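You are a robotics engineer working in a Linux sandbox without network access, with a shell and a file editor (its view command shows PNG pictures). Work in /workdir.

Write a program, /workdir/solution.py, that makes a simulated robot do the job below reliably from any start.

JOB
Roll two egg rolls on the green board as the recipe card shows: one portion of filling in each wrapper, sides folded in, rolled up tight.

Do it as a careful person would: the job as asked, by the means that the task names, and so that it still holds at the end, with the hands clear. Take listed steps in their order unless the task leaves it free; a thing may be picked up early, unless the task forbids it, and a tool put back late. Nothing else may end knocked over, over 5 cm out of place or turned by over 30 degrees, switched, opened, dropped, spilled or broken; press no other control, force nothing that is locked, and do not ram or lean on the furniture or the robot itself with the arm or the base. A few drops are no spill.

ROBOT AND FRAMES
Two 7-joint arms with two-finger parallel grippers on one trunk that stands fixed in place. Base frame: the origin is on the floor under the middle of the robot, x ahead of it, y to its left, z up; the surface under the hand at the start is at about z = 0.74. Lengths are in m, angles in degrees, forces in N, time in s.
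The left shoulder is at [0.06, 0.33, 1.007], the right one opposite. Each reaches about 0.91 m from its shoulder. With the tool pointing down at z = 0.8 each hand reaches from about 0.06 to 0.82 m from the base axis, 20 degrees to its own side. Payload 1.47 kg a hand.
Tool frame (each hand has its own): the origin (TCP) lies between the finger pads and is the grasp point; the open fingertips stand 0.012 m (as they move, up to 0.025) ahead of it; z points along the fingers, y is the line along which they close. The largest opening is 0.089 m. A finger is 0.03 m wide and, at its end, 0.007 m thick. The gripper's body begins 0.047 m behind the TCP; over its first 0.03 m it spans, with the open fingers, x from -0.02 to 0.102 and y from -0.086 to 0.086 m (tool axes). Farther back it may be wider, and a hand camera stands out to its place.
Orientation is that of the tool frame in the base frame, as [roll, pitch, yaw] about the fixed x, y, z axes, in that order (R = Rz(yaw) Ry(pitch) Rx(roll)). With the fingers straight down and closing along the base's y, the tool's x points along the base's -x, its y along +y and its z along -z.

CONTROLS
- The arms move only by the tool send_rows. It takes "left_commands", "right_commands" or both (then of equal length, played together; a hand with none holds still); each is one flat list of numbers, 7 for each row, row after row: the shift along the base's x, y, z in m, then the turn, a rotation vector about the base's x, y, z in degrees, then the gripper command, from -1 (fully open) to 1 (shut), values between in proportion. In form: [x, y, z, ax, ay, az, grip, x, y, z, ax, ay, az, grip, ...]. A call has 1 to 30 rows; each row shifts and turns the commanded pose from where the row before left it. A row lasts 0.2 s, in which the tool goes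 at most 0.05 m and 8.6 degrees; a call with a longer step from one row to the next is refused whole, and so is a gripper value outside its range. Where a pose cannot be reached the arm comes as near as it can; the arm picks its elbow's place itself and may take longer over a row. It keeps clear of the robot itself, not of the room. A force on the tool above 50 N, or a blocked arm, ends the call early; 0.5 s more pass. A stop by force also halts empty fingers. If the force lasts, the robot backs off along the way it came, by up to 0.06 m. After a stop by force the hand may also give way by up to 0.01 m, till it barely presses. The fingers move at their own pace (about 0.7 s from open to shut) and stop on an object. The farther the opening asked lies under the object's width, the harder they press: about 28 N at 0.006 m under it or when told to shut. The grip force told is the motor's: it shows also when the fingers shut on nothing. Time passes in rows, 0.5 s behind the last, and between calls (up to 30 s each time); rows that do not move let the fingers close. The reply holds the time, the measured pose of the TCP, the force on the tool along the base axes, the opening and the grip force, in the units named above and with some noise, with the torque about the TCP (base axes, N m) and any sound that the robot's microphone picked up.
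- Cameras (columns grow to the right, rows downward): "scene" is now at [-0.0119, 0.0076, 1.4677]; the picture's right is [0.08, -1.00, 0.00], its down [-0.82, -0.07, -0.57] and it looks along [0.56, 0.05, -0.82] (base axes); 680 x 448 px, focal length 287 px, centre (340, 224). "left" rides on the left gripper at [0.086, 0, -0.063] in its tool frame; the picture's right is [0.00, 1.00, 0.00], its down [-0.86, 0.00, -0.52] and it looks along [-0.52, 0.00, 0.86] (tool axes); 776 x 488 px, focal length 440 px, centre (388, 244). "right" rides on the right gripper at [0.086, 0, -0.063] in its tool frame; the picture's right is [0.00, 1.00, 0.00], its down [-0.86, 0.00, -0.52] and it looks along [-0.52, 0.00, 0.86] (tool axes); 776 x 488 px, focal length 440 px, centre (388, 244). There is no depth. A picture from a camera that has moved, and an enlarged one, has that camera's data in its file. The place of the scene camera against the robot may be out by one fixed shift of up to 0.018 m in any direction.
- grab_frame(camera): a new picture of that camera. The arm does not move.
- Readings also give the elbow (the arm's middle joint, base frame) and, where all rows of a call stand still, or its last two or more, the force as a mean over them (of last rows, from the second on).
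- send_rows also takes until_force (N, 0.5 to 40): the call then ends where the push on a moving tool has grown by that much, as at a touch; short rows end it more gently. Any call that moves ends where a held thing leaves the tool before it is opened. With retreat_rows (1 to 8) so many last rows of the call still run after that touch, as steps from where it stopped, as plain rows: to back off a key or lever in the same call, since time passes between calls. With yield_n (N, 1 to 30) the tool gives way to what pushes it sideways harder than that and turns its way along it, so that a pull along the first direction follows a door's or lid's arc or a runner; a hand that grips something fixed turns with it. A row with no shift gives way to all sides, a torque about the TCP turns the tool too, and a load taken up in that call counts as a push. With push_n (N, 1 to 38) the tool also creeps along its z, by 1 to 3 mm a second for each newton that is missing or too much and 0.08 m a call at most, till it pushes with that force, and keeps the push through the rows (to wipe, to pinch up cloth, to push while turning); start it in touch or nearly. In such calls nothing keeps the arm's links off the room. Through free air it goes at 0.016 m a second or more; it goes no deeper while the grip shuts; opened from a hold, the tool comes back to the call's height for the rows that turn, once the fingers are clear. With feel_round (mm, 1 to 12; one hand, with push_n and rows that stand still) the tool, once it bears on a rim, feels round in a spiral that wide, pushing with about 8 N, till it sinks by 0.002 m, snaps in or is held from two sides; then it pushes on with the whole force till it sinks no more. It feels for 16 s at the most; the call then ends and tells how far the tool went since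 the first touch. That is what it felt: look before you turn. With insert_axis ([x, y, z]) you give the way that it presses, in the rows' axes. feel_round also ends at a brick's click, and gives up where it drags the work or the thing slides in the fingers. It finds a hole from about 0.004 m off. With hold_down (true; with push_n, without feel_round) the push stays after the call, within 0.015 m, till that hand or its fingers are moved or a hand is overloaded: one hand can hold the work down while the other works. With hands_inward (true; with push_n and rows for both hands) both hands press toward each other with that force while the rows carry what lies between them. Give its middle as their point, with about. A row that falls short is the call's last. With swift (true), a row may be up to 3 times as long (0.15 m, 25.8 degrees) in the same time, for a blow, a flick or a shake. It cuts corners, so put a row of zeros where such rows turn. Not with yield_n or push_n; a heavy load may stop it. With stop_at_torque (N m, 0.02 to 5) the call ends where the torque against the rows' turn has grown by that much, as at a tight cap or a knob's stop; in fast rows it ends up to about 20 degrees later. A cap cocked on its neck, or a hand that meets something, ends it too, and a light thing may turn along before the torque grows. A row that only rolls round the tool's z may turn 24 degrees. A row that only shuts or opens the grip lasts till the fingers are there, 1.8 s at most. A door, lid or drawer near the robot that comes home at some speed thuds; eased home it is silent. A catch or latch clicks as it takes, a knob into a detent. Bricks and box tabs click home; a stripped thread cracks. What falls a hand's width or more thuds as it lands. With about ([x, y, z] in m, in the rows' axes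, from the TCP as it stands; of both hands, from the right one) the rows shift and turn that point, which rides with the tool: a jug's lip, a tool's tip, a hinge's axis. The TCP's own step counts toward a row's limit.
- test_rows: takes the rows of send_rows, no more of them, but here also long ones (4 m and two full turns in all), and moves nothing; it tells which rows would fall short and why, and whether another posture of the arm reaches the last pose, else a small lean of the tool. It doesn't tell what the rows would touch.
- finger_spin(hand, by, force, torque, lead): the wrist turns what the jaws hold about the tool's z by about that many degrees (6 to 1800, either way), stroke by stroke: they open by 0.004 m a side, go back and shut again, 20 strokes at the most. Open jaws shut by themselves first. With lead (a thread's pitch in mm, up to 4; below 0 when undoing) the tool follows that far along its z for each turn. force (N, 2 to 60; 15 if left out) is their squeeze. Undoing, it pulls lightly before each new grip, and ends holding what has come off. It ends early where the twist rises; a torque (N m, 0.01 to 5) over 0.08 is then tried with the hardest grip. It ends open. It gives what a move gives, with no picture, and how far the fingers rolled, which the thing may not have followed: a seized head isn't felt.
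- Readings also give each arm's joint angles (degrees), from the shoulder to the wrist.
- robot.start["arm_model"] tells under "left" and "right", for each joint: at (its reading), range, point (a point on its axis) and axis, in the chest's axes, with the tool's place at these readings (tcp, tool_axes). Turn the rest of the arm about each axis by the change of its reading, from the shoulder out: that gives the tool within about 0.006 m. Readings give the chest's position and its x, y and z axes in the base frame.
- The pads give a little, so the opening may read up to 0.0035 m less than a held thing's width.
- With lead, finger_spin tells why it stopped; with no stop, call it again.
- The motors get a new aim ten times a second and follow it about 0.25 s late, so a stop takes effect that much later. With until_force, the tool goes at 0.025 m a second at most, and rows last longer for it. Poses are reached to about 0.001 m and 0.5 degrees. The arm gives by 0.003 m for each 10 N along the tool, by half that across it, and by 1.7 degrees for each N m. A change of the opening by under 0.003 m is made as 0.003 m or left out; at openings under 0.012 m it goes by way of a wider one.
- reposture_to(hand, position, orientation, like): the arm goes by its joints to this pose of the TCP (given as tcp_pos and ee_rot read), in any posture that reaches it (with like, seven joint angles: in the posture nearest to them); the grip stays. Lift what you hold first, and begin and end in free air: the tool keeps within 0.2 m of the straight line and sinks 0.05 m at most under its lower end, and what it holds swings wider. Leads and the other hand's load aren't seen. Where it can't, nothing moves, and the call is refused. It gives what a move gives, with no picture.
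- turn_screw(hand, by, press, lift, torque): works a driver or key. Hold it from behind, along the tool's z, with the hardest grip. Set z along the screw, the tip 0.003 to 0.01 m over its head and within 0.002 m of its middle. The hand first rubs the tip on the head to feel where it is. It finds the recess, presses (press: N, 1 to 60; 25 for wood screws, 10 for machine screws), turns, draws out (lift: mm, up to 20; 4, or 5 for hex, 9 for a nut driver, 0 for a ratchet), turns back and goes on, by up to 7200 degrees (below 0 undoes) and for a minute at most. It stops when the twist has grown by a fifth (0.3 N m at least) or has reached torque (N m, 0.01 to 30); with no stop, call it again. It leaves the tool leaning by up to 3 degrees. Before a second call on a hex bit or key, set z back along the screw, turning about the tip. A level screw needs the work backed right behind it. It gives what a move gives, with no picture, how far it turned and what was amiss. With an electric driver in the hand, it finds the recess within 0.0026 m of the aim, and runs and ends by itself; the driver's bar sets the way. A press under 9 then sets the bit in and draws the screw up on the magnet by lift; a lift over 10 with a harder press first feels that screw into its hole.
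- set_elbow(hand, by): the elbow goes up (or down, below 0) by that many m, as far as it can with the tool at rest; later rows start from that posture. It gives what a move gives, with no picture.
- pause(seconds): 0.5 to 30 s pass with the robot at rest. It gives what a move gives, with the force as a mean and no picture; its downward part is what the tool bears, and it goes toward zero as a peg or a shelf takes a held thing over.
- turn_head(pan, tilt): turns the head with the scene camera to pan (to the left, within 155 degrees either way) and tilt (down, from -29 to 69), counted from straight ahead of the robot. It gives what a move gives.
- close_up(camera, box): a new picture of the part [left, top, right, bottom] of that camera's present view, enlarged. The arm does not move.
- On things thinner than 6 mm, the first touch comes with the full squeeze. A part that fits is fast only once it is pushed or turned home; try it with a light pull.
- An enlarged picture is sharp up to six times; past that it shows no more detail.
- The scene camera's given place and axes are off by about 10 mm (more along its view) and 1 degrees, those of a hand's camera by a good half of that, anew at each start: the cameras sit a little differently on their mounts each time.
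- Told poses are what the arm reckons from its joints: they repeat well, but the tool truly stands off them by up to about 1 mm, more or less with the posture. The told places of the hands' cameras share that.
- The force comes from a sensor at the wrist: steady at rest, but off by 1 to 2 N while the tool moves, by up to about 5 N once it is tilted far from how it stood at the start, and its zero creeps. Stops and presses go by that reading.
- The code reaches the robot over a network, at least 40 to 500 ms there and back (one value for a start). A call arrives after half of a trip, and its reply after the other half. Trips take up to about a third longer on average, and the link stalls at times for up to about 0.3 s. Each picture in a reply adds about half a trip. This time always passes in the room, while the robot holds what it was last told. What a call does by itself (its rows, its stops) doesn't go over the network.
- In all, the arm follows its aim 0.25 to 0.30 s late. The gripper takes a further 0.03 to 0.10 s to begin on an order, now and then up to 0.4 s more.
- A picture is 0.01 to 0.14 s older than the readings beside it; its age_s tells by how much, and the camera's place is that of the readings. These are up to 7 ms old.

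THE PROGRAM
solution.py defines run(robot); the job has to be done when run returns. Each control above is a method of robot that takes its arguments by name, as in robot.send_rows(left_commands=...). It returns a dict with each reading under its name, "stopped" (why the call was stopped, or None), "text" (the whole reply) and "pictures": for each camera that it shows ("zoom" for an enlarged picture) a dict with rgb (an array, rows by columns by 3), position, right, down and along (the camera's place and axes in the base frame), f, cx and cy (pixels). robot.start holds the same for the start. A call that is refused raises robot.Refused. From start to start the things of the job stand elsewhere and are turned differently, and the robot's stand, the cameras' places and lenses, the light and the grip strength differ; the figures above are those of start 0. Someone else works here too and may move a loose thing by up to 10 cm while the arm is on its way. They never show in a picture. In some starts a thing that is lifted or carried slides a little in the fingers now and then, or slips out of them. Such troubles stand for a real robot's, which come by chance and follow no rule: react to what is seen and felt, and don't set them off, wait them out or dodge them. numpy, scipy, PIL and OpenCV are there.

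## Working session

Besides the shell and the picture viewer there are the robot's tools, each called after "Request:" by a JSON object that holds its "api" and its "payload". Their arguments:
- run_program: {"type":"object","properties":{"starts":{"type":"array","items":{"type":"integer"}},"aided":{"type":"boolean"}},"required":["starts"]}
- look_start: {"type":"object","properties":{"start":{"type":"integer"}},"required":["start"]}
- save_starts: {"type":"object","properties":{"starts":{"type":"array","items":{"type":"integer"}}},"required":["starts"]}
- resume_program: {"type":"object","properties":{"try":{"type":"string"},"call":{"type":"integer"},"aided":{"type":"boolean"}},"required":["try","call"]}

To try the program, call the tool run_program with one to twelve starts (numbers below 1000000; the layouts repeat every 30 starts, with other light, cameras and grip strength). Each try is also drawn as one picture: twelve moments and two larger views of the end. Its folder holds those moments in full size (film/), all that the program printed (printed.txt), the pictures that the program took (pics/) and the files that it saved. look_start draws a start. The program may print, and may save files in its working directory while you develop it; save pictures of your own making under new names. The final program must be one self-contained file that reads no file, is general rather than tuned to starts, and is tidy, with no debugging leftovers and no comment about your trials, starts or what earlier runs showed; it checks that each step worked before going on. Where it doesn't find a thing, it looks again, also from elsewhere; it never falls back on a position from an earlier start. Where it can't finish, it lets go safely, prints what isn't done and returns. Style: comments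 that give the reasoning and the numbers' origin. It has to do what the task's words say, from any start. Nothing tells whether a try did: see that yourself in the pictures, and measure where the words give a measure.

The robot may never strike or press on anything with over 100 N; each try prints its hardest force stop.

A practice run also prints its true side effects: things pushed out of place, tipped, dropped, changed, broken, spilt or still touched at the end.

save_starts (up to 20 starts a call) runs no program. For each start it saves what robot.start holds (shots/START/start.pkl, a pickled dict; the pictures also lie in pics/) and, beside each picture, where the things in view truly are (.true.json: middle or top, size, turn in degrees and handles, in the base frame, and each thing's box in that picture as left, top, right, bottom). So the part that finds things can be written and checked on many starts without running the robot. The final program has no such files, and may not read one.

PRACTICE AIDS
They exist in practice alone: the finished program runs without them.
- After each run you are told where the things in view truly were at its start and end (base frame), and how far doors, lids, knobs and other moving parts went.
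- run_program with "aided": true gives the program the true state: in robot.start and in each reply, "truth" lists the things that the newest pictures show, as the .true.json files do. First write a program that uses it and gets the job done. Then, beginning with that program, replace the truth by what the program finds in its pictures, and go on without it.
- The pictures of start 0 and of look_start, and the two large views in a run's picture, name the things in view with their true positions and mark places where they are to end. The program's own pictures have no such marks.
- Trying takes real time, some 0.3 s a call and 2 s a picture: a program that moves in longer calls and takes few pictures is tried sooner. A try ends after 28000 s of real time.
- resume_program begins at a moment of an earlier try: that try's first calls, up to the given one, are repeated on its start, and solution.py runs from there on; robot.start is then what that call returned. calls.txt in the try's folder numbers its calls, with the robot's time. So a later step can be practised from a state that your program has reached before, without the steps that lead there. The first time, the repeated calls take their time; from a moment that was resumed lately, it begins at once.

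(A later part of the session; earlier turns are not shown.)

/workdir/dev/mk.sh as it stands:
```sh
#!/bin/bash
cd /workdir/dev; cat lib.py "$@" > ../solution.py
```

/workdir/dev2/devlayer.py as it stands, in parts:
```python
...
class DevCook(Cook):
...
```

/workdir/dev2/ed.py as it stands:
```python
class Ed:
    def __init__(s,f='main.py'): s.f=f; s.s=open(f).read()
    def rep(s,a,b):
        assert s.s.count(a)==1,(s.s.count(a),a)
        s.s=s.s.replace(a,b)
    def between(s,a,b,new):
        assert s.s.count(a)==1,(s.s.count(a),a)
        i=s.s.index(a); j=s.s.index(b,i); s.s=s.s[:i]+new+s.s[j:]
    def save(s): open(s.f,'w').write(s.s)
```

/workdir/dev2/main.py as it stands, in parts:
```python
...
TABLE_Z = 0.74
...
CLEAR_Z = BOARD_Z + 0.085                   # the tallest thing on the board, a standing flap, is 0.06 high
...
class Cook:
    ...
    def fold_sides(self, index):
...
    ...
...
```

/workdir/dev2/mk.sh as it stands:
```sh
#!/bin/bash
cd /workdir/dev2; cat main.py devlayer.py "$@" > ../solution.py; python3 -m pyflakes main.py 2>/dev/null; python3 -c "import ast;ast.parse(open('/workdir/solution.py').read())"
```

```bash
                self.leads = [f for f in self.leads if not on_sheet(f)]
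                off, skew = goal.local(lying[0].origin), nearest_turn(lying[0].yaw - goal.yaw, 0, 180)
                self.note('placed', frame=lying[0], off=off, skew=skew)
                # The folds leave 7 mm at each end, and this slanting view errs by 3 mm. Each new grip
                # may dent the filling, so the bar drops.
                if max(*np.abs(off) / 0.005, abs(skew) / 4) < 1 + 0.3 * mended:
                    self.placed[index] = lying[0]
                    return view
                mended += 1
                self.leads = lying + self.leads
            elif attempt:
                self.look_for_strays()
            self.fetch(goal, viewer, firmly=attempt > 1 and not lying)
        raise GiveUp('the filling would not stay in its place')

    # -- step 2: fold both sides in

    def pinch_and_fold(self, hand, edge, side, gap, inside):
        """Fold in a side (1 left, -1 right) whose edge is at that frame, gap from the middle line.

        One finger stands on the wrapper, by inside from the edge, the other on the board beside it. As
        they shut, the wrapper buckles up between them. Tells whether they held it.
        """
        out = side * edge.v
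        opening = 0.034
        # Leaning by 2 degrees lifts the inner finger by about the wrapper's thickness.
        angles = np.array([edge.yaw, 0, -side * 2])
        hand.travel(tcp_for(edge.at(v=side * (opening / 2 - inside), z=0.008), angles, opening), angles, opening)
        hand.touch(0.012, 2)
        hand.press(4, rows=2)
        # The hand moves inward as it shuts, so that the inner finger stands still and holds the wrapper.
        hand.press(4, -out * (opening - 0.008) / 2, rows=4, opening=0.008)
        hand.press(4, rows=1, opening=0.0)
        self.note('pinch', hand=hand)
        # A doubled wrapper reads as 0.003, empty fingers as 0.
        held = hand.read('width') > 0.0015
        if held:
            # The edge goes over in an arc to 0.02 short of the middle line and 0.02 over the board, from
            # where it falls. The arc is lower than the flap is wide, so the wrapper is not lifted.
            start = hand.tip
            across = gap - 0.02 + (start - edge.origin) @ out
            arc, whole = [], 0.8 * np.pi
            for part in np.arange(1, 11) / 10:
                inward = across * (1 - np.cos(part * whole)) / (1 - np.cos(whole))
                tip = start - out * inward + UP * 0.035 * np.sin(part * whole)
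                leaning = angles + [0, 0, side * 25 * part]
                arc.append((tcp_for(tip, leaning, 0.01), leaning, 0.0))
            hand.send(hand.steps_through(arc))
            hand.angles = arc[-1][1]
        # Opening just a little and drawing back along the fingers leaves the flap as it lies.
        hand.grip(0.016, 0.016)
        hand.move(hand.pos - 0.04 * hand.rot[:, 2], step=0.014)
        return held

    def fold_side(self, hand, view, sheet, side):
        """Fold one side till it lies in along its whole length; returns the last view and the wrapper's frame."""
        # Less than 0.017 of wrapper does not buckle; far more leaves a lip that springs back.
        inside = 0.0205
        for _ in range(6):
            sheet, gaps = side_gaps(view, sheet, side)
            still_open = STATIONS[gaps > FOLDED_HALF + 0.02]
            if len(still_open) < 2:
                return view, sheet
            # Held just beyond the filling, the flap comes over both that and the tail.
            u = -0.04 if still_open[0] < -0.055 and still_open[-1] > -0.025 else np.median(still_open)
            beside = np.abs(STATIONS - u) < 0.035
            gap, flare = np.median(gaps[np.abs(STATIONS - u) < 0.015]), slope(STATIONS[beside], gaps[beside])
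            edge = sheet.moved(u, side * gap, side * np.degrees(np.arctan(flare)))
            if not self.pinch_and_fold(hand, edge, side, gap, inside):
                inside += 0.002
            view = hand.look_at_sheet(sheet)
        raise GiveUp('a side would not stay folded in')

    def fold_sides(self, index):
        """Make sure of the filling, fold both sides over it and set the folds; returns the packet."""
        view = self.fill(index)
        sheet = self.sheets[index]
        hand = self.nearest_hand(sheet.origin)
        for side in (-1, 1):
            view, sheet = self.fold_side(hand, view, sheet, side)
        packet = self.packet_in(view, sheet.moved(u=-SHEET / 2), SHEET)
        # The flaps stand up over the filling and blur the near end; the far edge is sharp.
        packet.frame, packet.length = packet.frame.moved(u=packet.length - SHEET), SHEET
        # Open folds would be a step for the roll to climb. One finger presses beside each fold, in three
        # places that leave little more than a finger's width between them.
        for u in (0.185, 0.143, 0.1):
            self.press_tail(hand, packet.frame.moved(u, packet.tail_off * u / SHEET), 0.085, 8)
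        return packet

    def press_tail(self, hand, spot, opening, force):
        """Set both fingertips on the flat part of a packet. Leaning the hand adds 3 mm of reach a degree."""
        excess = np.linalg.norm((spot.origin - hand.shoulder)[:2]) - REACH
        angles = (spot.yaw, -np.clip(excess / 0.003, 0, 30), 0)
        hand.travel(tcp_for(spot.at(z=0.018), angles, opening), angles, opening, safe_z=CLEAR_Z)
        hand.touch(0.02, 2.5)
        hand.press(force)

    def packet_in(self, view, guess, length):
        packet = Packet(view, guess, length)
        self.note('packet', packet=packet)
        if packet.length > SHEET + 0.03 or abs(packet.frame.yaw - self.board.yaw) > 55:
            raise GiveUp('the wrapper is out of shape')
        self.packets[self.index] = packet
        return packet

    # -- steps 3 and 4: front edge over, roll; tight, seam down

    def look_at_packet(self, hand, packet):
        """Measure the packet from over its near end, again if that is not where it was thought to be."""
        self.use(hand)
        for _ in range(4):
            guess = packet.frame
            view = hand.look(guess.at(u=0.015, z=0.25), (guess.yaw, -50, 0))
            packet = self.packet_in(view, guess, packet.length)
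            u, v = guess.local(packet.frame.origin)
            # Beyond these bounds the picture's lower edge or a finger may cut the outline.
            if -0.018 < u < 0.05 and abs(v) < 0.03:
                return packet
        raise GiveUp('the wrapper is out of sight')

    def far_corner(self, packet):
        """How far ahead of the board's middle the tail reaches."""
        return self.board.local(packet.frame.at(packet.length, np.array([-FOLDED_HALF, FOLDED_HALF])))[:, 0].max()

    def strain(self, hand, frame, length):
        """By how far the wrist would leave its free room in rolling a packet up from frame."""
        wrist = frame.at(np.linspace(0, length + 0.04, 4) - WRIST_BEHIND)
        own, other = [np.linalg.norm((wrist - h.shoulder)[:, :2], axis=1) for h in self.hands[::hand.sign]]
        # The elbow folds to 0.28 and stretches to 0.61, and the other shoulder needs 0.22. The wrist's
        # joints stay within their range while the line of rolling passes 0.2 inward of the own shoulder.
        inward = hand.sign * frame.local(hand.shoulder)[1]
        return max(0.28 - own.min(), own.max() - 0.61, 0.22 - other.min(), 0.2 - inward,
                   3 * (NEAREST_X - frame.origin[0]), 0)

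    def lane(self, packet):
        """The hand to roll with, and the nearest place and heading on the board at which it can."""
        # A packet's middle line keeps 0.08 from the board's ends. The right one is rolled first, and keeps
        # off the flat left wrapper; the farther left the board lies, the more room it has to leave.
        room = (-0.18, 0.185 if self.index else np.clip(-0.04 - self.board.origin[1], -0.165, -0.115))
        others = [corner for index, other in self.packets.items() if index != self.index for corner in other.corners()]
        frame, length = packet.frame, packet.length
        # The tail creeps ahead in rolling, so it should end 0.06 short of the board's far edge.
        tails = (min(self.far_corner(packet), 0.08), 0.095, 0.11, 0.12)
        choices = []
        for far, v, turn in itertools.product(tails, np.arange(*room, 0.01), range(-30, 31, 3)):
            end = self.board.moved(far - FOLDED_HALF * abs(np.sin(np.radians(turn))), v, turn)
            goal = end.moved(u=-length)
            within = room[0] - 0.005 < self.board.local(goal.origin)[1] < room[1]
            # The gripper is 0.086 wide each way.
            if within and all(abs(goal.local(corner)[1]) > 0.1 for corner in others):
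                way = goal.gap_to(frame) + np.linalg.norm(end.origin - frame.at(length))
                # Room for the arm counts most, then room for the tail, then the way to slide.
                cost = way + 0.003 * abs(turn) + 10 * max(far - 0.08, 0)
                choices += [(cost + 20 * self.strain(hand, goal, length), hand, goal) for hand in self.hands]
        if not choices:
            raise GiveUp('there is no room on the board to roll it')
        return min(choices, key=lambda choice: choice[0])[1:]

    def line_up(self, packet):
        """Slide the packet by its tail to where a hand can roll it; returns that hand and the packet."""
        roller, goal = self.lane(packet)
        self.note('lane', hand=roller, frame=goal, length=packet.length)
        frame = packet.frame
        # The fingers take hold beyond the roll, short of the far edge, and over the board.
        hold = min(0.1, packet.length - 0.012, max(0.125 - self.board.local(frame.origin)[0], 0.06))
        hand = self.use(self.nearest_hand((frame.at(hold) + goal.at(hold)) / 2))
        # Pads grip dough better than the board does, so a light push takes it along.
        self.press_tail(hand, frame.moved(u=hold), 0.07, 3)
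        shift, turn = goal.at(hold) - frame.at(hold), goal.yaw - frame.yaw
        hand.press(3, shift, turn, rows=int(max(np.linalg.norm(shift) / 0.006, abs(turn) / 1.5)) + 1)
        hand.move(hand.pos + 0.03 * UP, step=0.008)
        packet.frame = goal
        return roller, self.look_at_packet(roller, packet)

    def stroke(self, hand, core, top, lead, advance, noses, pace):
        """Roll the packet, whose filling is at core, on by advance under the fingers' narrow sides.

        The tips come down to about top, by lead ahead of the filling's middle. noses: how far the
        fingers point down at the start and at the end. pace: how far the roll goes in a row.
        Returns how far it was rolled, and how far it may have slid on the board meanwhile.
        """
        # The fingers bear near both ends of the filling, so that it rolls straight. 6 N on each make the
        # wrapper hug it, and stay under the 7 N that would dent it.
        opening, force = 0.065, 12

        def pose(rolled):
            # The tip rides round with the roll till the finger's side is tangent, then unwinds from it.
            nose = np.radians(np.interp(rolled, [0, advance], noses))
            angles = np.array([core.yaw, np.degrees(nose) - 90, 0])
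            turned = np.arcsin(lead / ROLL_RADIUS) + rolled / ROLL_RADIUS
            contact = min(turned, nose)
            unwound = ROLL_RADIUS * (turned - contact)
            tip = core.at(rolled + ROLL_RADIUS * np.sin(contact) + unwound * np.cos(nose), 0,
                          top + ROLL_RADIUS * (np.cos(contact) - 1) - unwound * np.sin(nose))
            return tcp_for(tip, angles, opening, -FINGER_HALF), angles, opening

        def height():
            return (hand.tip - FINGER_HALF * hand.rot[:, 0])[2] - BOARD_Z

        poses = [pose(rolled) for rolled in np.linspace(0, advance, int(advance / pace) + 2)]
        steps = hand.steps_through(poses[1:], poses[0])
        angles = poses[0][1]
        # The fingers come down wide, outside the standing flaps, and gather them in on the way.
        hand.travel(tcp_for(core.at(lead, 0, 0.068), angles, WIDEST, -FINGER_HALF), angles, safe_z=CLEAR_Z)
        # The force sensor reads some newtons off with the hand level, so its zero is taken here.
        hand.grip(WIDEST, WIDEST, WIDEST)
        free = hand.read('contact_force')
        self.note('free', hand=hand)
        hand.move(poses[0][0], opening=opening, step=0.006)
        hand.touch(height() - 0.016, 2.5)
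        # Tips that are lower than the filling is high have missed it.
        on_top = height() > 0.02
        if on_top:
            hand.press(force + free[2], rows=2)
        done, sliding, part = 0, False, round(0.02 / pace)
        while on_top and done < len(steps):
            self.note('stroke', hand=hand, frame=core, height=height())
            # After each 0.02: dough slides on the board from 0.4 of the load on, an arm that lags is
            # stuck, and tips close to the board have lost the roll.
            push = hand.read('contact_force') - free
            sliding = done > 0 and -push @ core.u > 0.38 * max(push[2], 5)
            stuck = (poses[done][0] - hand.pos) @ core.u > 0.012
            if sliding or stuck or height() < (0.01 if done else 0.02):
                self.note('abort', done=done, sliding=sliding)
                break
            hand.push_through(steps[done:done + part], force + free[2])
            done = min(done + part, len(steps))
        self.note('stroke', hand=hand, frame=core, height=height())
        # A slow lift lets the roll settle instead of springing back.
        hand.angles = poses[done][1]
        hand.move(hand.pos + 0.016 * UP, step=0.002)
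        return advance * done / len(steps), 0.015 * sliding

    def next_stroke(self, hand, packet, seam, bias):
        """The stroke that suits how much is rolled up. seam: how far the far edge is from the near end."""
        # The filling's far face shows at first. Later its middle is a radius from the near end.
        if packet.pink is not None:
            core = np.percentile(packet.pink[:, 0], 95) - 0.012
        else:
            core = 0.028 if packet.length > 0.135 else 0.024
        frame = packet.frame.moved(u=core + bias)
        # Each half turn takes up 0.055 of the length. Under 8 degrees of nose the wrist nears the table;
        # far over 14 the fingers squeeze the filling out backward. The first two strokes go slowly, so
        # that the front edge has time to tuck under. 0.069 is all that the fingers' length allows.
        if packet.length > 0.185:
            return self.stroke(hand, frame, 0.036, -0.001, np.pi * ROLL_RADIUS, (8, 15), 0.002)
        if packet.length > 0.135:
            return self.stroke(hand, frame, 0.048, 0, 0.069, (12, 14), 0.0025)
        # The roll stops just past the seam. Any farther, and that would come up behind and open.
        return self.stroke(hand, frame, 0.048, -0.002, np.clip(seam - core + 0.004, 0.01, 0.069), (10, 14), 0.005)

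    def roll_up(self, packet):
        """Roll till no tail is left and the seam is underneath; returns the hand that did it."""
        hand, packet = self.line_up(packet)
        bias, seam, finishing, mishaps = 0.0, packet.length, 0, 0
        # Three strokes close a roll; the rest are for the seam and for a roll that springs back.
        for _ in range(12):
            try:
                # A tail that creeps toward the board's edge is drawn back while there is enough to hold.
                cramped = self.far_corner(packet) > (0.132 if seam > 0.185 else 0.1)
                if seam > 0.07 and (cramped or self.strain(hand, packet.frame, packet.length) > 0.07):
                    hand, packet = self.line_up(packet)
                    seam = packet.length
                rolled, slid = self.next_stroke(hand, packet, seam, bias)
            except GiveUp:
                mishaps += 1
                if mishaps > 2:
                    raise
                self.note('mishap')
                rolled, slid = 0, 0
            edge = packet.frame.at(seam)
            finishing += packet.length < CLOSED
            # The roll may stay or spring back, so the camera goes halfway.
            packet.frame, packet.length = packet.frame.moved(u=rolled / 2), packet.length - rolled / 2
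            packet = self.look_at_packet(hand, packet)
            # Once the far edge is hidden under the roll, it is taken to lie where it last lay.
            before, seam = seam, min(packet.frame.local(edge)[0] + slid, packet.length - 0.003)
            if packet.length > CLOSED + 0.012 or (packet.length > CLOSED and seam > packet.length - 0.012):
                seam = packet.length
            self.note('seam', seam=round(seam, 3))
            # Done when the roll rests on its seam, or keeps rocking back onto the strip just before it.
            if seam < packet.length / 2 + 0.014 or (finishing > 2 and packet.length < CLOSED):
                return hand
            if before - seam > 0.025 or packet.length < CLOSED:
                bias = 0.0
            else:
                # Fingers set too far back shove the roll at once; too far ahead, they lose it later.
                bias = np.clip(bias + (0.004 if rolled < 0.03 else -0.003), -0.005, 0.008)
        raise GiveUp('the roll would not close')

    # -- the whole

    def work(self):
        self.find_board([0, 1])
        self.calibrate(self.hands[0], 1)
        self.calibrate(self.hands[1], 0)
        undone, rollers = {}, {}
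        # The left wrapper is filled first, as its filling may have to go by way of the right one.
        try:
            self.fill(1)
        except GiveUp as trouble:
            undone[1] = trouble
        for self.index in (0, 1):
            try:
                if self.index not in undone:
                    rollers[self.index] = self.roll_up(self.fold_sides(self.index))
            except GiveUp as trouble:
                undone[self.index] = trouble
        # The first roll has lain unwatched beside the work on the second.
        self.index = 0
        try:
            if 0 in rollers:
                packet = self.look_at_packet(rollers[0], self.packets[0])
                if packet.length > CLOSED + 0.012:
                    self.roll_up(packet)
        except GiveUp as trouble:
            undone[0] = trouble
        for index, trouble in undone.items():
            print(f'Not done: the {("right", "left")[index]} roll: {trouble}')

    def clear(self):
        """Let go and take both hands away, the one at work first."""
        for hand in sorted(self.hands, key=lambda hand: hand.pos[2]):
            try:
                hand.park()
            except GiveUp as trouble:
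                print(f'Not done: moving clear: {trouble}')


def run(robot):
    cook = Cook(robot)
    try:
        cook.work()
    except GiveUp as trouble:
        print(f'Not done: both rolls: {trouble}')
    finally:
        cook.clear()
EOF
python3 undef.py main.py; awk 'length>120' main.py; wc main.py
sed -i 's/s\.z\b/BOARD_Z/g' devlayer.py
cat > fin.sh <<'EOF'
#!/bin/bash
cd /workdir/dev2; python3 - <<'PY'
s=open('main.py').read()
s=s.replace("    def note(self, what, **things):\n        pass\n\n","")
s=''.join(l for l in s.splitlines(True) if 'self.note(' not in l)
compile(s,'solution.py','exec')
open('../solution.py','w').write(s)
PY
EOF
chmod +x fin.sh; ./fin.sh; diff main.py ../solution.py | grep -c '^<'
```

```text
undefined set()
attrs set()
unused {'run', '_', '__init__'}
 1065  6743 54776 main.py
17
```

```bash
cd /workdir/dev2; python3 - <<'EOF'
from ed import Ed
e=Ed()
e.rep("safe_z=CLEAR_Z + 0.013):","safe_z=TABLE_Z + 0.11):")
e.rep("""        for self.index in (0, 1):
            try:
                if self.index not in undone:
                    rollers[self.index] = self.roll_up(self.fold_sides(self.index))
            except GiveUp as trouble:
                undone[self.index] = trouble
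""","""        for index in sorted({0, 1} - set(undone)):
            self.index = index
            try:
                rollers[index] = self.roll_up(self.fold_sides(index))
            except GiveUp as trouble:
                undone[index] = trouble
""")
e.save()
EOF
cat > x_u.py <<'EOF'
DevCook.watch = False
EOF
./mk.sh x_u.py
```

```text
(no output)
```

Request:
{"api": "run_program", "payload": {"starts": [151,153,154,155,157,158,159,160,161,162,163,164]}}

```text
start 151: the program ran to its end; ended at 481 s after 229 calls; force stops 0; side effects: none; picture: runs/074_start151/film.png
truly, at the start (base frame, m): square wrapper middle [0.609, 0.299, 0.753], its own corners [[0.51, 0.414, 0.753], [0.494, 0.2, 0.753], [0.709, 0.184, 0.753], [0.724, 0.399, 0.753]], 100% lying open; square wrapper middle [0.591, 0.05, 0.753], its own corners [[0.492, 0.165, 0.753], [0.476, -0.05, 0.753], [0.691, -0.065, 0.753], [0.706, 0.149, 0.753]], 100% lying open; pork filling portion middle [0.604, -0.251, 0.756], turned -98.0 degrees; pork filling portion middle [0.673, -0.26, 0.756], turned -98.0 degrees; square filling dish middle [0.639, -0.255, 0.746], turned -98.0 degrees; green rolling board middle [0.6, 0.175, 0.746], turned -94.0 degrees; mini egg roll middle [0.54, -0.51, 0.757], turned 0.0 degrees; mini egg roll middle [0.66, -0.51, 0.757], turned 0.0 degrees; mini egg roll middle [0.54, -0.562, 0.757], turned 0.0 degrees
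truly, at the end (base frame, m): square wrapper middle [0.658, 0.305, 0.772], its own corners [[0.664, 0.344, 0.779], [0.702, 0.25, 0.77], [0.676, 0.314, 0.755], [0.664, 0.334, 0.758]], 13% lying open; square wrapper middle [0.66, -0.002, 0.771], its own corners [[0.679, 0.023, 0.772], [0.677, -0.067, 0.772], [0.675, -0.001, 0.755], [0.674, 0.002, 0.755]], 13% lying open; mini egg roll middle [0.54, -0.51, 0.757], turned 0.0 degrees; mini egg roll middle [0.54, -0.562, 0.757], turned 0.0 degrees; mini egg roll middle [0.54, -0.614, 0.757], turned 0.0 degrees; mini egg roll middle [0.54, -0.666, 0.757], turned 0.0 degrees; small baking sheet middle [0.6, -0.588, 0.745], turned -90.0 degrees

start 153: the program ran to its end; ended at 700 s after 331 calls; force stops 0; side effects: none; picture: runs/074_start153/film.png
truly, at the start (base frame, m): square wrapper middle [0.618, 0.304, 0.753], its own corners [[0.522, 0.422, 0.753], [0.5, 0.208, 0.753], [0.714, 0.186, 0.753], [0.735, 0.4, 0.753]], 100% lying open; square wrapper middle [0.593, 0.055, 0.753], its own corners [[0.497, 0.173, 0.753], [0.475, -0.041, 0.753], [0.689, -0.062, 0.753], [0.711, 0.152, 0.753]], 100% lying open; pork filling portion middle [0.544, -0.242, 0.756], turned -59.0 degrees; pork filling portion middle [0.604, -0.207, 0.756], turned -59.0 degrees; rack leg middle [0.53, -0.75, 0.783], turned -90.0 degrees; rack leg middle [0.53, -0.79, 0.783], turned -90.0 degrees; mini egg roll middle [0.54, -0.616, 0.757], turned 0.0 degrees; mini egg roll middle [0.54, -0.564, 0.757], turned 0.0 degrees; leg block middle [0.53, -0.81, 0.75], turned -90.0 degrees; mini egg roll middle [0.54, -0.512, 0.757], turned 0.0 degrees; mini egg roll middle [0.66, -0.616, 0.757], turned 0.0 degrees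; small baking sheet middle [0.6, -0.538, 0.745], turned -90.0 degrees; green rolling board middle [0.605, 0.18, 0.746], turned -96.0 degrees; mini egg roll middle [0.54, -0.46, 0.757], turned 0.0 degrees; mini egg roll middle [0.66, -0.564, 0.757], turned 0.0 degrees; mini egg roll middle [0.66, -0.512, 0.757], turned 0.0 degrees
truly, at the end (base frame, m): square wrapper middle [0.668, 0.31, 0.772], its own corners [[0.671, 0.367, 0.781], [0.698, 0.275, 0.765], [0.681, 0.315, 0.755], [0.679, 0.318, 0.755]], 13% lying open; square wrapper middle [0.662, -0.003, 0.77], its own corners [[0.688, 0.043, 0.775], [0.673, -0.06, 0.774], [0.679, -0.003, 0.755], [0.679, -0.003, 0.756]], 14% lying open; mini egg roll middle [0.54, -0.512, 0.757], turned 0.0 degrees; mini egg roll middle [0.54, -0.564, 0.757], turned 0.0 degrees; mini egg roll middle [0.54, -0.46, 0.757], turned 0.0 degrees; mini egg roll middle [0.54, -0.616, 0.757], turned 0.0 degrees; rack leg middle [0.53, -0.75, 0.783], turned -90.0 degrees; small baking sheet middle [0.6, -0.538, 0.745], turned -90.0 degrees; rack leg middle [0.53, -0.79, 0.783], turned -90.0 degrees

start 154: the program ran to its end; ended at 462 s after 241 calls; force stops 0; side effects: none; picture: runs/074_start154/film.png
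truly, at the start (base frame, m): square wrapper middle [0.59, 0.209, 0.753], its own corners [[0.49, 0.323, 0.753], [0.476, 0.108, 0.753], [0.69, 0.094, 0.753], [0.705, 0.309, 0.753]], 100% lying open; square wrapper middle [0.574, -0.041, 0.753], its own corners [[0.474, 0.074, 0.753], [0.459, -0.141, 0.753], [0.674, -0.155, 0.753], [0.688, 0.059, 0.753]], 100% lying open; pork filling portion middle [0.585, -0.306, 0.756], turned -74.0 degrees; pork filling portion middle [0.652, -0.286, 0.756], turned -74.0 degrees; green rolling board middle [0.582, 0.084, 0.746], turned -94.0 degrees; square filling dish middle [0.619, -0.296, 0.746], turned -74.0 degrees; mini egg roll middle [0.54, -0.56, 0.757], turned 0.0 degrees; mini egg roll middle [0.66, -0.56, 0.757], turned 0.0 degrees; recipe card middle [0.882, 0.131, 0.873], turned -97.0 degrees; mini egg roll middle [0.54, -0.612, 0.757], turned 0.0 degrees; mini egg roll middle [0.66, -0.612, 0.757], turned 0.0 degrees; small baking sheet middle [0.6, -0.638, 0.745], turned -90.0 degrees; mini egg roll middle [0.54, -0.664, 0.757], turned 0.0 degrees
truly, at the end (base frame, m): square wrapper middle [0.649, 0.194, 0.77], its own corners [[0.661, 0.236, 0.767], [0.675, 0.145, 0.772], [0.661, 0.199, 0.755], [0.661, 0.201, 0.755]], 14% lying open; square wrapper middle [0.638, -0.048, 0.771], its own corners [[0.66, -0.01, 0.772], [0.657, -0.119, 0.769], [0.653, -0.051, 0.755], [0.652, -0.05, 0.756]], 14% lying open; mini egg roll middle [0.54, -0.56, 0.757], turned 0.0 degrees; mini egg roll middle [0.54, -0.612, 0.757], turned 0.0 degrees; mini egg roll middle [0.54, -0.664, 0.757], turned 0.0 degrees; mini egg roll middle [0.54, -0.716, 0.757], turned 0.0 degrees; small baking sheet middle [0.6, -0.638, 0.745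], turned -90.0 degrees

start 155: the program ran to its end; ended at 502 s after 253 calls; force stops 0; side effects: none; picture: runs/074_start155/film.png
truly, at the start (base frame, m): square wrapper middle [0.566, 0.349, 0.753], its own corners [[0.462, 0.46, 0.753], [0.456, 0.245, 0.753], [0.671, 0.238, 0.753], [0.677, 0.453, 0.753]], 100% lying open; square wrapper middle [0.559, 0.099, 0.753], its own corners [[0.455, 0.21, 0.753], [0.448, -0.005, 0.753], [0.663, -0.011, 0.753], [0.67, 0.203, 0.753]], 100% lying open; pork filling portion middle [0.538, -0.165, 0.756], turned -112.0 degrees; pork filling portion middle [0.603, -0.191, 0.756], turned -112.0 degrees; square filling dish middle [0.571, -0.178, 0.746], turned -112.0 degrees; green rolling board middle [0.563, 0.224, 0.746], turned -92.0 degrees
truly, at the end (base frame, m): square wrapper middle [0.609, 0.304, 0.77], its own corners [[0.61, 0.348, 0.771], [0.637, 0.285, 0.768], [0.627, 0.313, 0.755], [0.624, 0.314, 0.755]], 13% lying open; square wrapper middle [0.626, 0.049, 0.77], its own corners [[0.648, 0.092, 0.78], [0.636, -0.012, 0.769], [0.646, 0.052, 0.755], [0.644, 0.052, 0.757]], 13% lying open; mini egg roll middle [0.54, -0.512, 0.757], turned 0.0 degrees; mini egg roll middle [0.54, -0.564, 0.757], turned 0.0 degrees; mini egg roll middle [0.54, -0.46, 0.757], turned 0.0 degrees; mini egg roll middle [0.54, -0.616, 0.757], turned 0.0 degrees; small baking sheet middle [0.6, -0.538, 0.745], turned -90.0 degrees

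start 157: the program ran to its end; ended at 512 s after 256 calls; force stops 0; side effects: none; picture: runs/074_start157/film.png
truly, at the start (base frame, m): square wrapper middle [0.482, 0.239, 0.753], its own corners [[0.375, 0.348, 0.753], [0.373, 0.133, 0.753], [0.588, 0.13, 0.753], [0.59, 0.345, 0.753]], 100% lying open; square wrapper middle [0.479, -0.011, 0.753], its own corners [[0.373, 0.098, 0.753], [0.371, -0.117, 0.753], [0.586, -0.12, 0.753], [0.588, 0.095, 0.753]], 100% lying open; pork filling portion middle [0.499, -0.268, 0.756], turned -78.0 degrees; pork filling portion middle [0.568, -0.253, 0.756], turned -78.0 degrees; green rolling board middle [0.481, 0.114, 0.746], turned -91.0 degrees; square filling dish middle [0.534, -0.261, 0.746], turned -78.0 degrees; recipe card middle [0.783, 0.137, 0.873], turned -86.0 degrees; mini egg roll middle [0.39, -0.51, 0.757], turned 0.0 degrees; mini egg roll middle [0.51, -0.51, 0.757], turned 0.0 degrees
truly, at the end (base frame, m): square wrapper middle [0.542, 0.241, 0.771], its own corners [[0.549, 0.291, 0.778], [0.572, 0.194, 0.771], [0.557, 0.245, 0.755], [0.557, 0.247, 0.755]], 13% lying open; square wrapper middle [0.544, -0.05, 0.77], its own corners [[0.562, -0.037, 0.774], [0.556, -0.117, 0.765], [0.567, -0.051, 0.756], [0.566, -0.048, 0.755]], 13% lying open; mini egg roll middle [0.39, -0.51, 0.757], turned 0.0 degrees; mini egg roll middle [0.39, -0.562, 0.757], turned 0.0 degrees; mini egg roll middle [0.39, -0.614, 0.757], turned 0.0 degrees; mini egg roll middle [0.39, -0.666, 0.757], turned 0.0 degrees; small baking sheet middle [0.45, -0.588, 0.745], turned -90.0 degrees; mini egg roll middle [0.51, -0.51, 0.757], turned 0.0 degrees; mini egg roll middle [0.51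, -0.562, 0.757], turned 0.0 degrees; mini egg roll middle [0.51, -0.614, 0.757], turned 0.0 degrees; mini egg roll middle [0.51, -0.666, 0.757], turned 0.0 degrees

start 158: the program ran to its end; ended at 442 s after 223 calls; force stops 0; side effects: none; picture: runs/074_start158/film.png
truly, at the start (base frame, m): square wrapper middle [0.484, 0.233, 0.753], its own corners [[0.365, 0.327, 0.753], [0.389, 0.114, 0.753], [0.603, 0.139, 0.753], [0.578, 0.352, 0.753]], 100% lying open; square wrapper middle [0.512, -0.015, 0.753], its own corners [[0.393, 0.079, 0.753], [0.418, -0.135, 0.753], [0.632, -0.11, 0.753], [0.607, 0.104, 0.753]], 100% lying open; pork filling portion middle [0.384, -0.321, 0.756], turned -89.0 degrees; pork filling portion middle [0.454, -0.32, 0.756], turned -89.0 degrees; green rolling board middle [0.498, 0.109, 0.746], turned -83.0 degrees; square filling dish middle [0.419, -0.321, 0.746], turned -89.0 degrees; recipe card middle [0.782, 0.055, 0.873], turned -89.0 degrees; mini egg roll middle [0.44, -0.56, 0.757], turned 0.0 degrees; mini egg roll middle [0.56, -0.56, 0.757], turned 0.0 degrees
truly, at the end (base frame, m): square wrapper middle [0.547, 0.231, 0.77], its own corners [[0.557, 0.261, 0.777], [0.577, 0.183, 0.771], [0.562, 0.237, 0.756], [0.562, 0.239, 0.755]], 13% lying open; square wrapper middle [0.589, -0.034, 0.77], its own corners [[0.602, 0.001, 0.772], [0.609, -0.102, 0.764], [0.612, -0.037, 0.755], [0.611, -0.034, 0.755]], 12% lying open; mini egg roll middle [0.44, -0.56, 0.757], turned 0.0 degrees; mini egg roll middle [0.44, -0.612, 0.757], turned 0.0 degrees; mini egg roll middle [0.44, -0.664, 0.757], turned 0.0 degrees; mini egg roll middle [0.44, -0.716, 0.757], turned 0.0 degrees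; small baking sheet middle [0.5, -0.638, 0.745], turned -90.0 degrees; square filling dish middle [0.419, -0.321, 0.746], turned -89.0 degrees; mini egg roll middle [0.56, -0.56, 0.757], turned 0.0 degrees; mini egg roll middle [0.56, -0.612, 0.757], turned 0.0 degrees; mini egg roll middle [0.56, -0.664, 0.757], turned 0.0 degrees; rack leg middle [0.43, -0.85, 0.783], turned -90.0 degrees; mini egg roll middle [0.56, -0.716, 0.757], turned 0.0 degrees

start 159: the program ran to its end; ended at 631 s after 330 calls; force stops 2, the hardest at 50 N; side effects: none; picture: runs/074_start159/film.png
truly, at the start (base frame, m): square wrapper middle [0.516, 0.345, 0.753], its own corners [[0.425, 0.467, 0.753], [0.394, 0.255, 0.753], [0.607, 0.223, 0.753], [0.638, 0.436, 0.753]], 100% lying open; square wrapper middle [0.48, 0.098, 0.753], its own corners [[0.389, 0.22, 0.753], [0.358, 0.007, 0.753], [0.57, -0.024, 0.753], [0.602, 0.189, 0.753]], 100% lying open; pork filling portion middle [0.513, -0.214, 0.756], turned -110.0 degrees; pork filling portion middle [0.579, -0.238, 0.756], turned -110.0 degrees; square filling dish middle [0.546, -0.226, 0.746], turned -110.0 degrees; green rolling board middle [0.498, 0.222, 0.746], turned -98.0 degrees; mini egg roll middle [0.44, -0.46, 0.757], turned 0.0 degrees; mini egg roll middle [0.56, -0.46, 0.757], turned 0.0 degrees
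truly, at the end (base frame, m): square wrapper middle [0.57, 0.236, 0.77], its own corners [[0.581, 0.261, 0.779], [0.593, 0.19, 0.765], [0.589, 0.242, 0.755], [0.588, 0.245, 0.755]], 13% lying open; square wrapper middle [0.51, 0.047, 0.762], its own corners [[0.51, 0.096, 0.757], [0.502, -0.022, 0.753], [0.582, 0.046, 0.755], [0.581, 0.047, 0.756]], 31% lying open; pork filling portion middle [0.572, 0.232, 0.774], turned -80.0 degrees; mini egg roll middle [0.44, -0.512, 0.757], turned 0.0 degrees; mini egg roll middle [0.44, -0.564, 0.757], turned 0.0 degrees; mini egg roll middle [0.44, -0.46, 0.757], turned 0.0 degrees; mini egg roll middle [0.44, -0.616, 0.757], turned 0.0 degrees; small baking sheet middle [0.5, -0.538, 0.745], turned -90.0 degrees; mini egg roll middle [0.56, -0.512, 0.757], turned 0.0 degrees; mini egg roll middle [0.56, -0.564, 0.757], turned 0.0 degrees; mini egg roll middle [0.56, -0.46, 0.757], turned 0.0 degrees; mini egg roll middle [0.56, -0.616, 0.757], turned 0.0 degrees
Not done: the right roll: the roll would not close

start 160: the program ran to its end; ended at 643 s after 264 calls; force stops 0; side effects: none; picture: runs/074_start160/film.png
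truly, at the start (base frame, m): square wrapper middle [0.398, 0.272, 0.753], its own corners [[0.299, 0.388, 0.753], [0.283, 0.173, 0.753], [0.497, 0.156, 0.753], [0.514, 0.371, 0.753]], 100% lying open; square wrapper middle [0.379, 0.023, 0.753], its own corners [[0.28, 0.138, 0.753], [0.263, -0.076, 0.753], [0.477, -0.093, 0.753], [0.494, 0.122, 0.753]], 100% lying open; pork filling portion middle [0.452, -0.261, 0.756], turned -84.0 degrees; pork filling portion middle [0.522, -0.254, 0.756], turned -84.0 degrees; green rolling board middle [0.388, 0.147, 0.746], turned -94.0 degrees; recipe card middle [0.693, 0.191, 0.873], turned -86.0 degrees; square filling dish middle [0.487, -0.257, 0.746], turned -84.0 degrees; mini egg roll middle [0.46, -0.51, 0.757], turned 0.0 degrees
truly, at the end (base frame, m): square wrapper middle [0.463, 0.277, 0.773], its own corners [[0.466, 0.309, 0.76], [0.489, 0.231, 0.761], [0.469, 0.282, 0.753], [0.464, 0.283, 0.754]], 13% lying open; square wrapper middle [0.442, -0.027, 0.77], its own corners [[0.468, 0.013, 0.772], [0.457, -0.059, 0.768], [0.46, -0.022, 0.755], [0.46, -0.022, 0.756]], 13% lying open; mini egg roll middle [0.34, -0.51, 0.757], turned 0.0 degrees; mini egg roll middle [0.34, -0.562, 0.757], turned 0.0 degrees; mini egg roll middle [0.34, -0.614, 0.757], turned 0.0 degrees; mini egg roll middle [0.34, -0.666, 0.757], turned 0.0 degrees; small baking sheet middle [0.4, -0.588, 0.745], turned -90.0 degrees; mini egg roll middle [0.46, -0.51, 0.757], turned 0.0 degrees; mini egg roll middle [0.46, -0.562, 0.757], turned 0.0 degrees; mini egg roll middle [0.46, -0.614, 0.757], turned 0.0 degrees; mini egg roll middle [0.46, -0.666, 0.757], turned 0.0 degrees; rack leg middle [0.33, -0.8, 0.783], turned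 -90.0 degrees; leg block middle [0.33, -0.86, 0.75], turned -90.0 degrees; square filling dish middle [0.487, -0.257, 0.746], turned -84.0 degrees

start 161: the program ran to its end; ended at 523 s after 247 calls; force stops 0; side effects: none; picture: runs/074_start161/film.png
truly, at the start (base frame, m): square wrapper middle [0.516, 0.208, 0.753], its own corners [[0.398, 0.303, 0.753], [0.421, 0.089, 0.753], [0.634, 0.112, 0.753], [0.612, 0.326, 0.753]], 100% lying open; square wrapper middle [0.542, -0.041, 0.753], its own corners [[0.424, 0.055, 0.753], [0.447, -0.159, 0.753], [0.661, -0.137, 0.753], [0.638, 0.077, 0.753]], 100% lying open; pork filling portion middle [0.483, -0.33, 0.756], turned -68.0 degrees; pork filling portion middle [0.548, -0.304, 0.756], turned -68.0 degrees; square filling dish middle [0.516, -0.317, 0.746], turned -68.0 degrees; green rolling board middle [0.529, 0.083, 0.746], turned -84.0 degrees; mini egg roll middle [0.49, -0.56, 0.757], turned 0.0 degrees; mini egg roll middle [0.61, -0.56, 0.757], turned 0.0 degrees; mini egg roll middle [0.49, -0.612, 0.757], turned 0.0 degrees; mini egg roll middle [0.61, -0.612, 0.757], turned 0.0 degrees; small baking sheet middle [0.55, -0.638, 0.745], turned -90.0 degrees; mini egg roll middle [0.49, -0.664, 0.757], turned 0.0 degrees; mini egg roll middle [0.61, -0.664, 0.757], turned 0.0 degrees
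truly, at the end (base frame, m): square wrapper middle [0.593, 0.218, 0.771], its own corners [[0.599, 0.269, 0.781], [0.631, 0.155, 0.774], [0.61, 0.222, 0.755], [0.611, 0.224, 0.756]], 13% lying open; square wrapper middle [0.616, -0.042, 0.771], its own corners [[0.631, -0.012, 0.781], [0.637, -0.09, 0.771], [0.633, -0.037, 0.755], [0.626, -0.018, 0.756]], 13% lying open; mini egg roll middle [0.49, -0.56, 0.757], turned 0.0 degrees; mini egg roll middle [0.49, -0.612, 0.757], turned 0.0 degrees; mini egg roll middle [0.49, -0.664, 0.757], turned 0.0 degrees; mini egg roll middle [0.49, -0.716, 0.757], turned 0.0 degrees; small baking sheet middle [0.55, -0.638, 0.745], turned -90.0 degrees; square filling dish middle [0.516, -0.317, 0.746], turned -68.0 degrees; mini egg roll middle [0.61, -0.56, 0.757], turned 0.0 degrees; mini egg roll middle [0.61, -0.612, 0.757], turned 0.0 degrees

start 162: the program ran to its end; ended at 674 s after 320 calls; force stops 0; side effects: none; picture: runs/074_start162/film.png
truly, at the start (base frame, m): square wrapper middle [0.423, 0.152, 0.753], its own corners [[0.317, 0.261, 0.753], [0.315, 0.046, 0.753], [0.53, 0.044, 0.753], [0.532, 0.259, 0.753]], 100% lying open; square wrapper middle [0.421, -0.098, 0.753], its own corners [[0.314, 0.011, 0.753], [0.312, -0.204, 0.753], [0.527, -0.206, 0.753], [0.529, 0.009, 0.753]], 100% lying open; pork filling portion middle [0.373, -0.357, 0.756], turned -93.0 degrees; pork filling portion middle [0.442, -0.36, 0.756], turned -93.0 degrees; square filling dish middle [0.408, -0.359, 0.746], turned -93.0 degrees; green rolling board middle [0.422, 0.027, 0.746], turned -91.0 degrees; recipe card middle [0.693, -0.072, 0.873], turned -89.0 degrees; mini egg roll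 middle [0.34, -0.61, 0.757], turned 0.0 degrees; mini egg roll middle [0.46, -0.61, 0.757], turned 0.0 degrees; mini egg roll middle [0.34, -0.662, 0.757], turned 0.0 degrees
truly, at the end (base frame, m): square wrapper middle [0.498, 0.102, 0.77], its own corners [[0.523, 0.151, 0.775], [0.513, 0.031, 0.756], [0.511, 0.105, 0.755], [0.511, 0.105, 0.756]], 13% lying open; square wrapper middle [0.505, -0.101, 0.771], its own corners [[0.525, -0.064, 0.771], [0.522, -0.153, 0.76], [0.512, -0.103, 0.754], [0.51, -0.099, 0.754]], 13% lying open; mini egg roll middle [0.34, -0.61, 0.757], turned 0.0 degrees; mini egg roll middle [0.34, -0.662, 0.757], turned 0.0 degrees; mini egg roll middle [0.34, -0.714, 0.757], turned 0.0 degrees; mini egg roll middle [0.46, -0.61, 0.757], turned 0.0 degrees; small baking sheet middle [0.4, -0.688, 0.745], turned -90.0 degrees; mini egg roll middle [0.46, -0.662, 0.757], turned 0.0 degrees; square filling dish middle [0.408, -0.359, 0.746], turned -93.0 degrees; mini egg roll middle [0.34, -0.766, 0.757], turned 0.0 degrees; mini egg roll middle [0.46, -0.714, 0.757], turned 0.0 degrees; mini egg roll middle [0.46, -0.766, 0.757], turned 0.0 degrees

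start 163: the program ran to its end; ended at 423 s after 218 calls; force stops 0; side effects: none; picture: runs/074_start163/film.png
truly, at the start (base frame, m): square wrapper middle [0.377, 0.298, 0.753], its own corners [[0.253, 0.386, 0.753], [0.29, 0.174, 0.753], [0.501, 0.211, 0.753], [0.465, 0.422, 0.753]], 100% lying open; square wrapper middle [0.42, 0.052, 0.753], its own corners [[0.296, 0.139, 0.753], [0.332, -0.072, 0.753], [0.544, -0.036, 0.753], [0.507, 0.176, 0.753]], 100% lying open; pork filling portion middle [0.419, -0.268, 0.756], turned -100.0 degrees; pork filling portion middle [0.488, -0.28, 0.756], turned -100.0 degrees; green rolling board middle [0.399, 0.175, 0.746], turned -80.0 degrees; square filling dish middle [0.454, -0.274, 0.746], turned -100.0 degrees; recipe card middle [0.705, 0.061, 0.873], turned -90.0 degrees; mini egg roll middle [0.46, -0.51, 0.757], turned 0.0 degrees; mini egg roll middle [0.34, -0.51, 0.757], turned 0.0 degrees; mini egg roll middle [0.46, -0.562, 0.757], turned 0.0 degrees; mini egg roll middle [0.34, -0.562, 0.757], turned 0.0 degrees; small baking sheet middle [0.4, -0.588, 0.745], turned -90.0 degrees; mini egg roll middle [0.46, -0.614, 0.757], turned 0.0 degrees; mini egg roll middle [0.34, -0.614, 0.757], turned 0.0 degrees
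truly, at the end (base frame, m): square wrapper middle [0.457, 0.233, 0.77], its own corners [[0.458, 0.269, 0.774], [0.508, 0.19, 0.764], [0.463, 0.244, 0.755], [0.461, 0.246, 0.755]], 14% lying open; square wrapper middle [0.503, 0.013, 0.77], its own corners [[0.518, 0.066, 0.773], [0.525, -0.032, 0.775], [0.517, 0.018, 0.755], [0.516, 0.02, 0.755]], 14% lying open; mini egg roll middle [0.34, -0.51, 0.757], turned 0.0 degrees; mini egg roll middle [0.34, -0.562, 0.757], turned 0.0 degrees; mini egg roll middle [0.34, -0.614, 0.757], turned 0.0 degrees; mini egg roll middle [0.34, -0.666, 0.757], turned 0.0 degrees; small baking sheet middle [0.4, -0.588, 0.745], turned -90.0 degrees; mini egg roll middle [0.46, -0.51, 0.757], turned 0.0 degrees; mini egg roll middle [0.46, -0.562, 0.757], turned 0.0 degrees; mini egg roll middle [0.46, -0.614, 0.757], turned 0.0 degrees; mini egg roll middle [0.46, -0.666, 0.757], turned 0.0 degrees; square filling dish middle [0.454, -0.274, 0.746], turned -100.0 degrees; leg block middle [0.33, -0.86, 0.75], turned -90.0 degrees

start 164: the program ran to its end; ended at 494 s after 255 calls; force stops 0; side effects: none; picture: runs/074_start164/film.png
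truly, at the start (base frame, m): square wrapper middle [0.422, 0.339, 0.753], its own corners [[0.308, 0.44, 0.753], [0.322, 0.225, 0.753], [0.536, 0.239, 0.753], [0.523, 0.453, 0.753]], 100% lying open; square wrapper middle [0.438, 0.09, 0.753], its own corners [[0.324, 0.19, 0.753], [0.338, -0.024, 0.753], [0.552, -0.011, 0.753], [0.539, 0.204, 0.753]], 100% lying open; pork filling portion middle [0.487, -0.207, 0.756], turned -59.0 degrees; pork filling portion middle [0.547, -0.17, 0.756], turned -59.0 degrees; recipe card middle [0.74, 0.281, 0.873], turned -94.0 degrees; square filling dish middle [0.517, -0.188, 0.746], turned -59.0 degrees; green rolling board middle [0.43, 0.215, 0.746], turned -86.0 degrees; mini egg roll middle [0.39, -0.46, 0.757], turned 0.0 degrees; mini egg roll middle [0.51, -0.46, 0.757], turned 0.0 degrees; mini egg roll middle [0.39, -0.512, 0.757], turned 0.0 degrees; mini egg roll middle [0.51, -0.512, 0.757], turned 0.0 degrees
truly, at the end (base frame, m): square wrapper middle [0.467, 0.335, 0.769], its own corners [[0.459, 0.382, 0.769], [0.512, 0.293, 0.761], [0.486, 0.344, 0.755], [0.484, 0.337, 0.757]], 13% lying open; square wrapper middle [0.512, 0.045, 0.77], its own corners [[0.534, 0.087, 0.772], [0.531, 0.006, 0.769], [0.529, 0.05, 0.755], [0.528, 0.053, 0.755]], 13% lying open; mini egg roll middle [0.39, -0.512, 0.757], turned 0.0 degrees; mini egg roll middle [0.39, -0.564, 0.757], turned 0.0 degrees; mini egg roll middle [0.39, -0.46, 0.757], turned 0.0 degrees; mini egg roll middle [0.39, -0.616, 0.757], turned 0.0 degrees; small baking sheet middle [0.45, -0.538, 0.745], turned -90.0 degrees; rack leg middle [0.38, -0.75, 0.783], turned -90.0 degrees; mini egg roll middle [0.51, -0.512, 0.757], turned 0.0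 degrees; mini egg roll middle [0.51, -0.564, 0.757], turned 0.0 degrees; mini egg roll middle [0.51, -0.46, 0.757], turned 0.0 degrees; mini egg roll middle [0.51, -0.616, 0.757], turned 0.0 degrees; leg block middle [0.38, -0.81, 0.75], turned -90.0 degrees; green rolling board middle [0.43, 0.215, 0.746], turned -86.0 degrees
```

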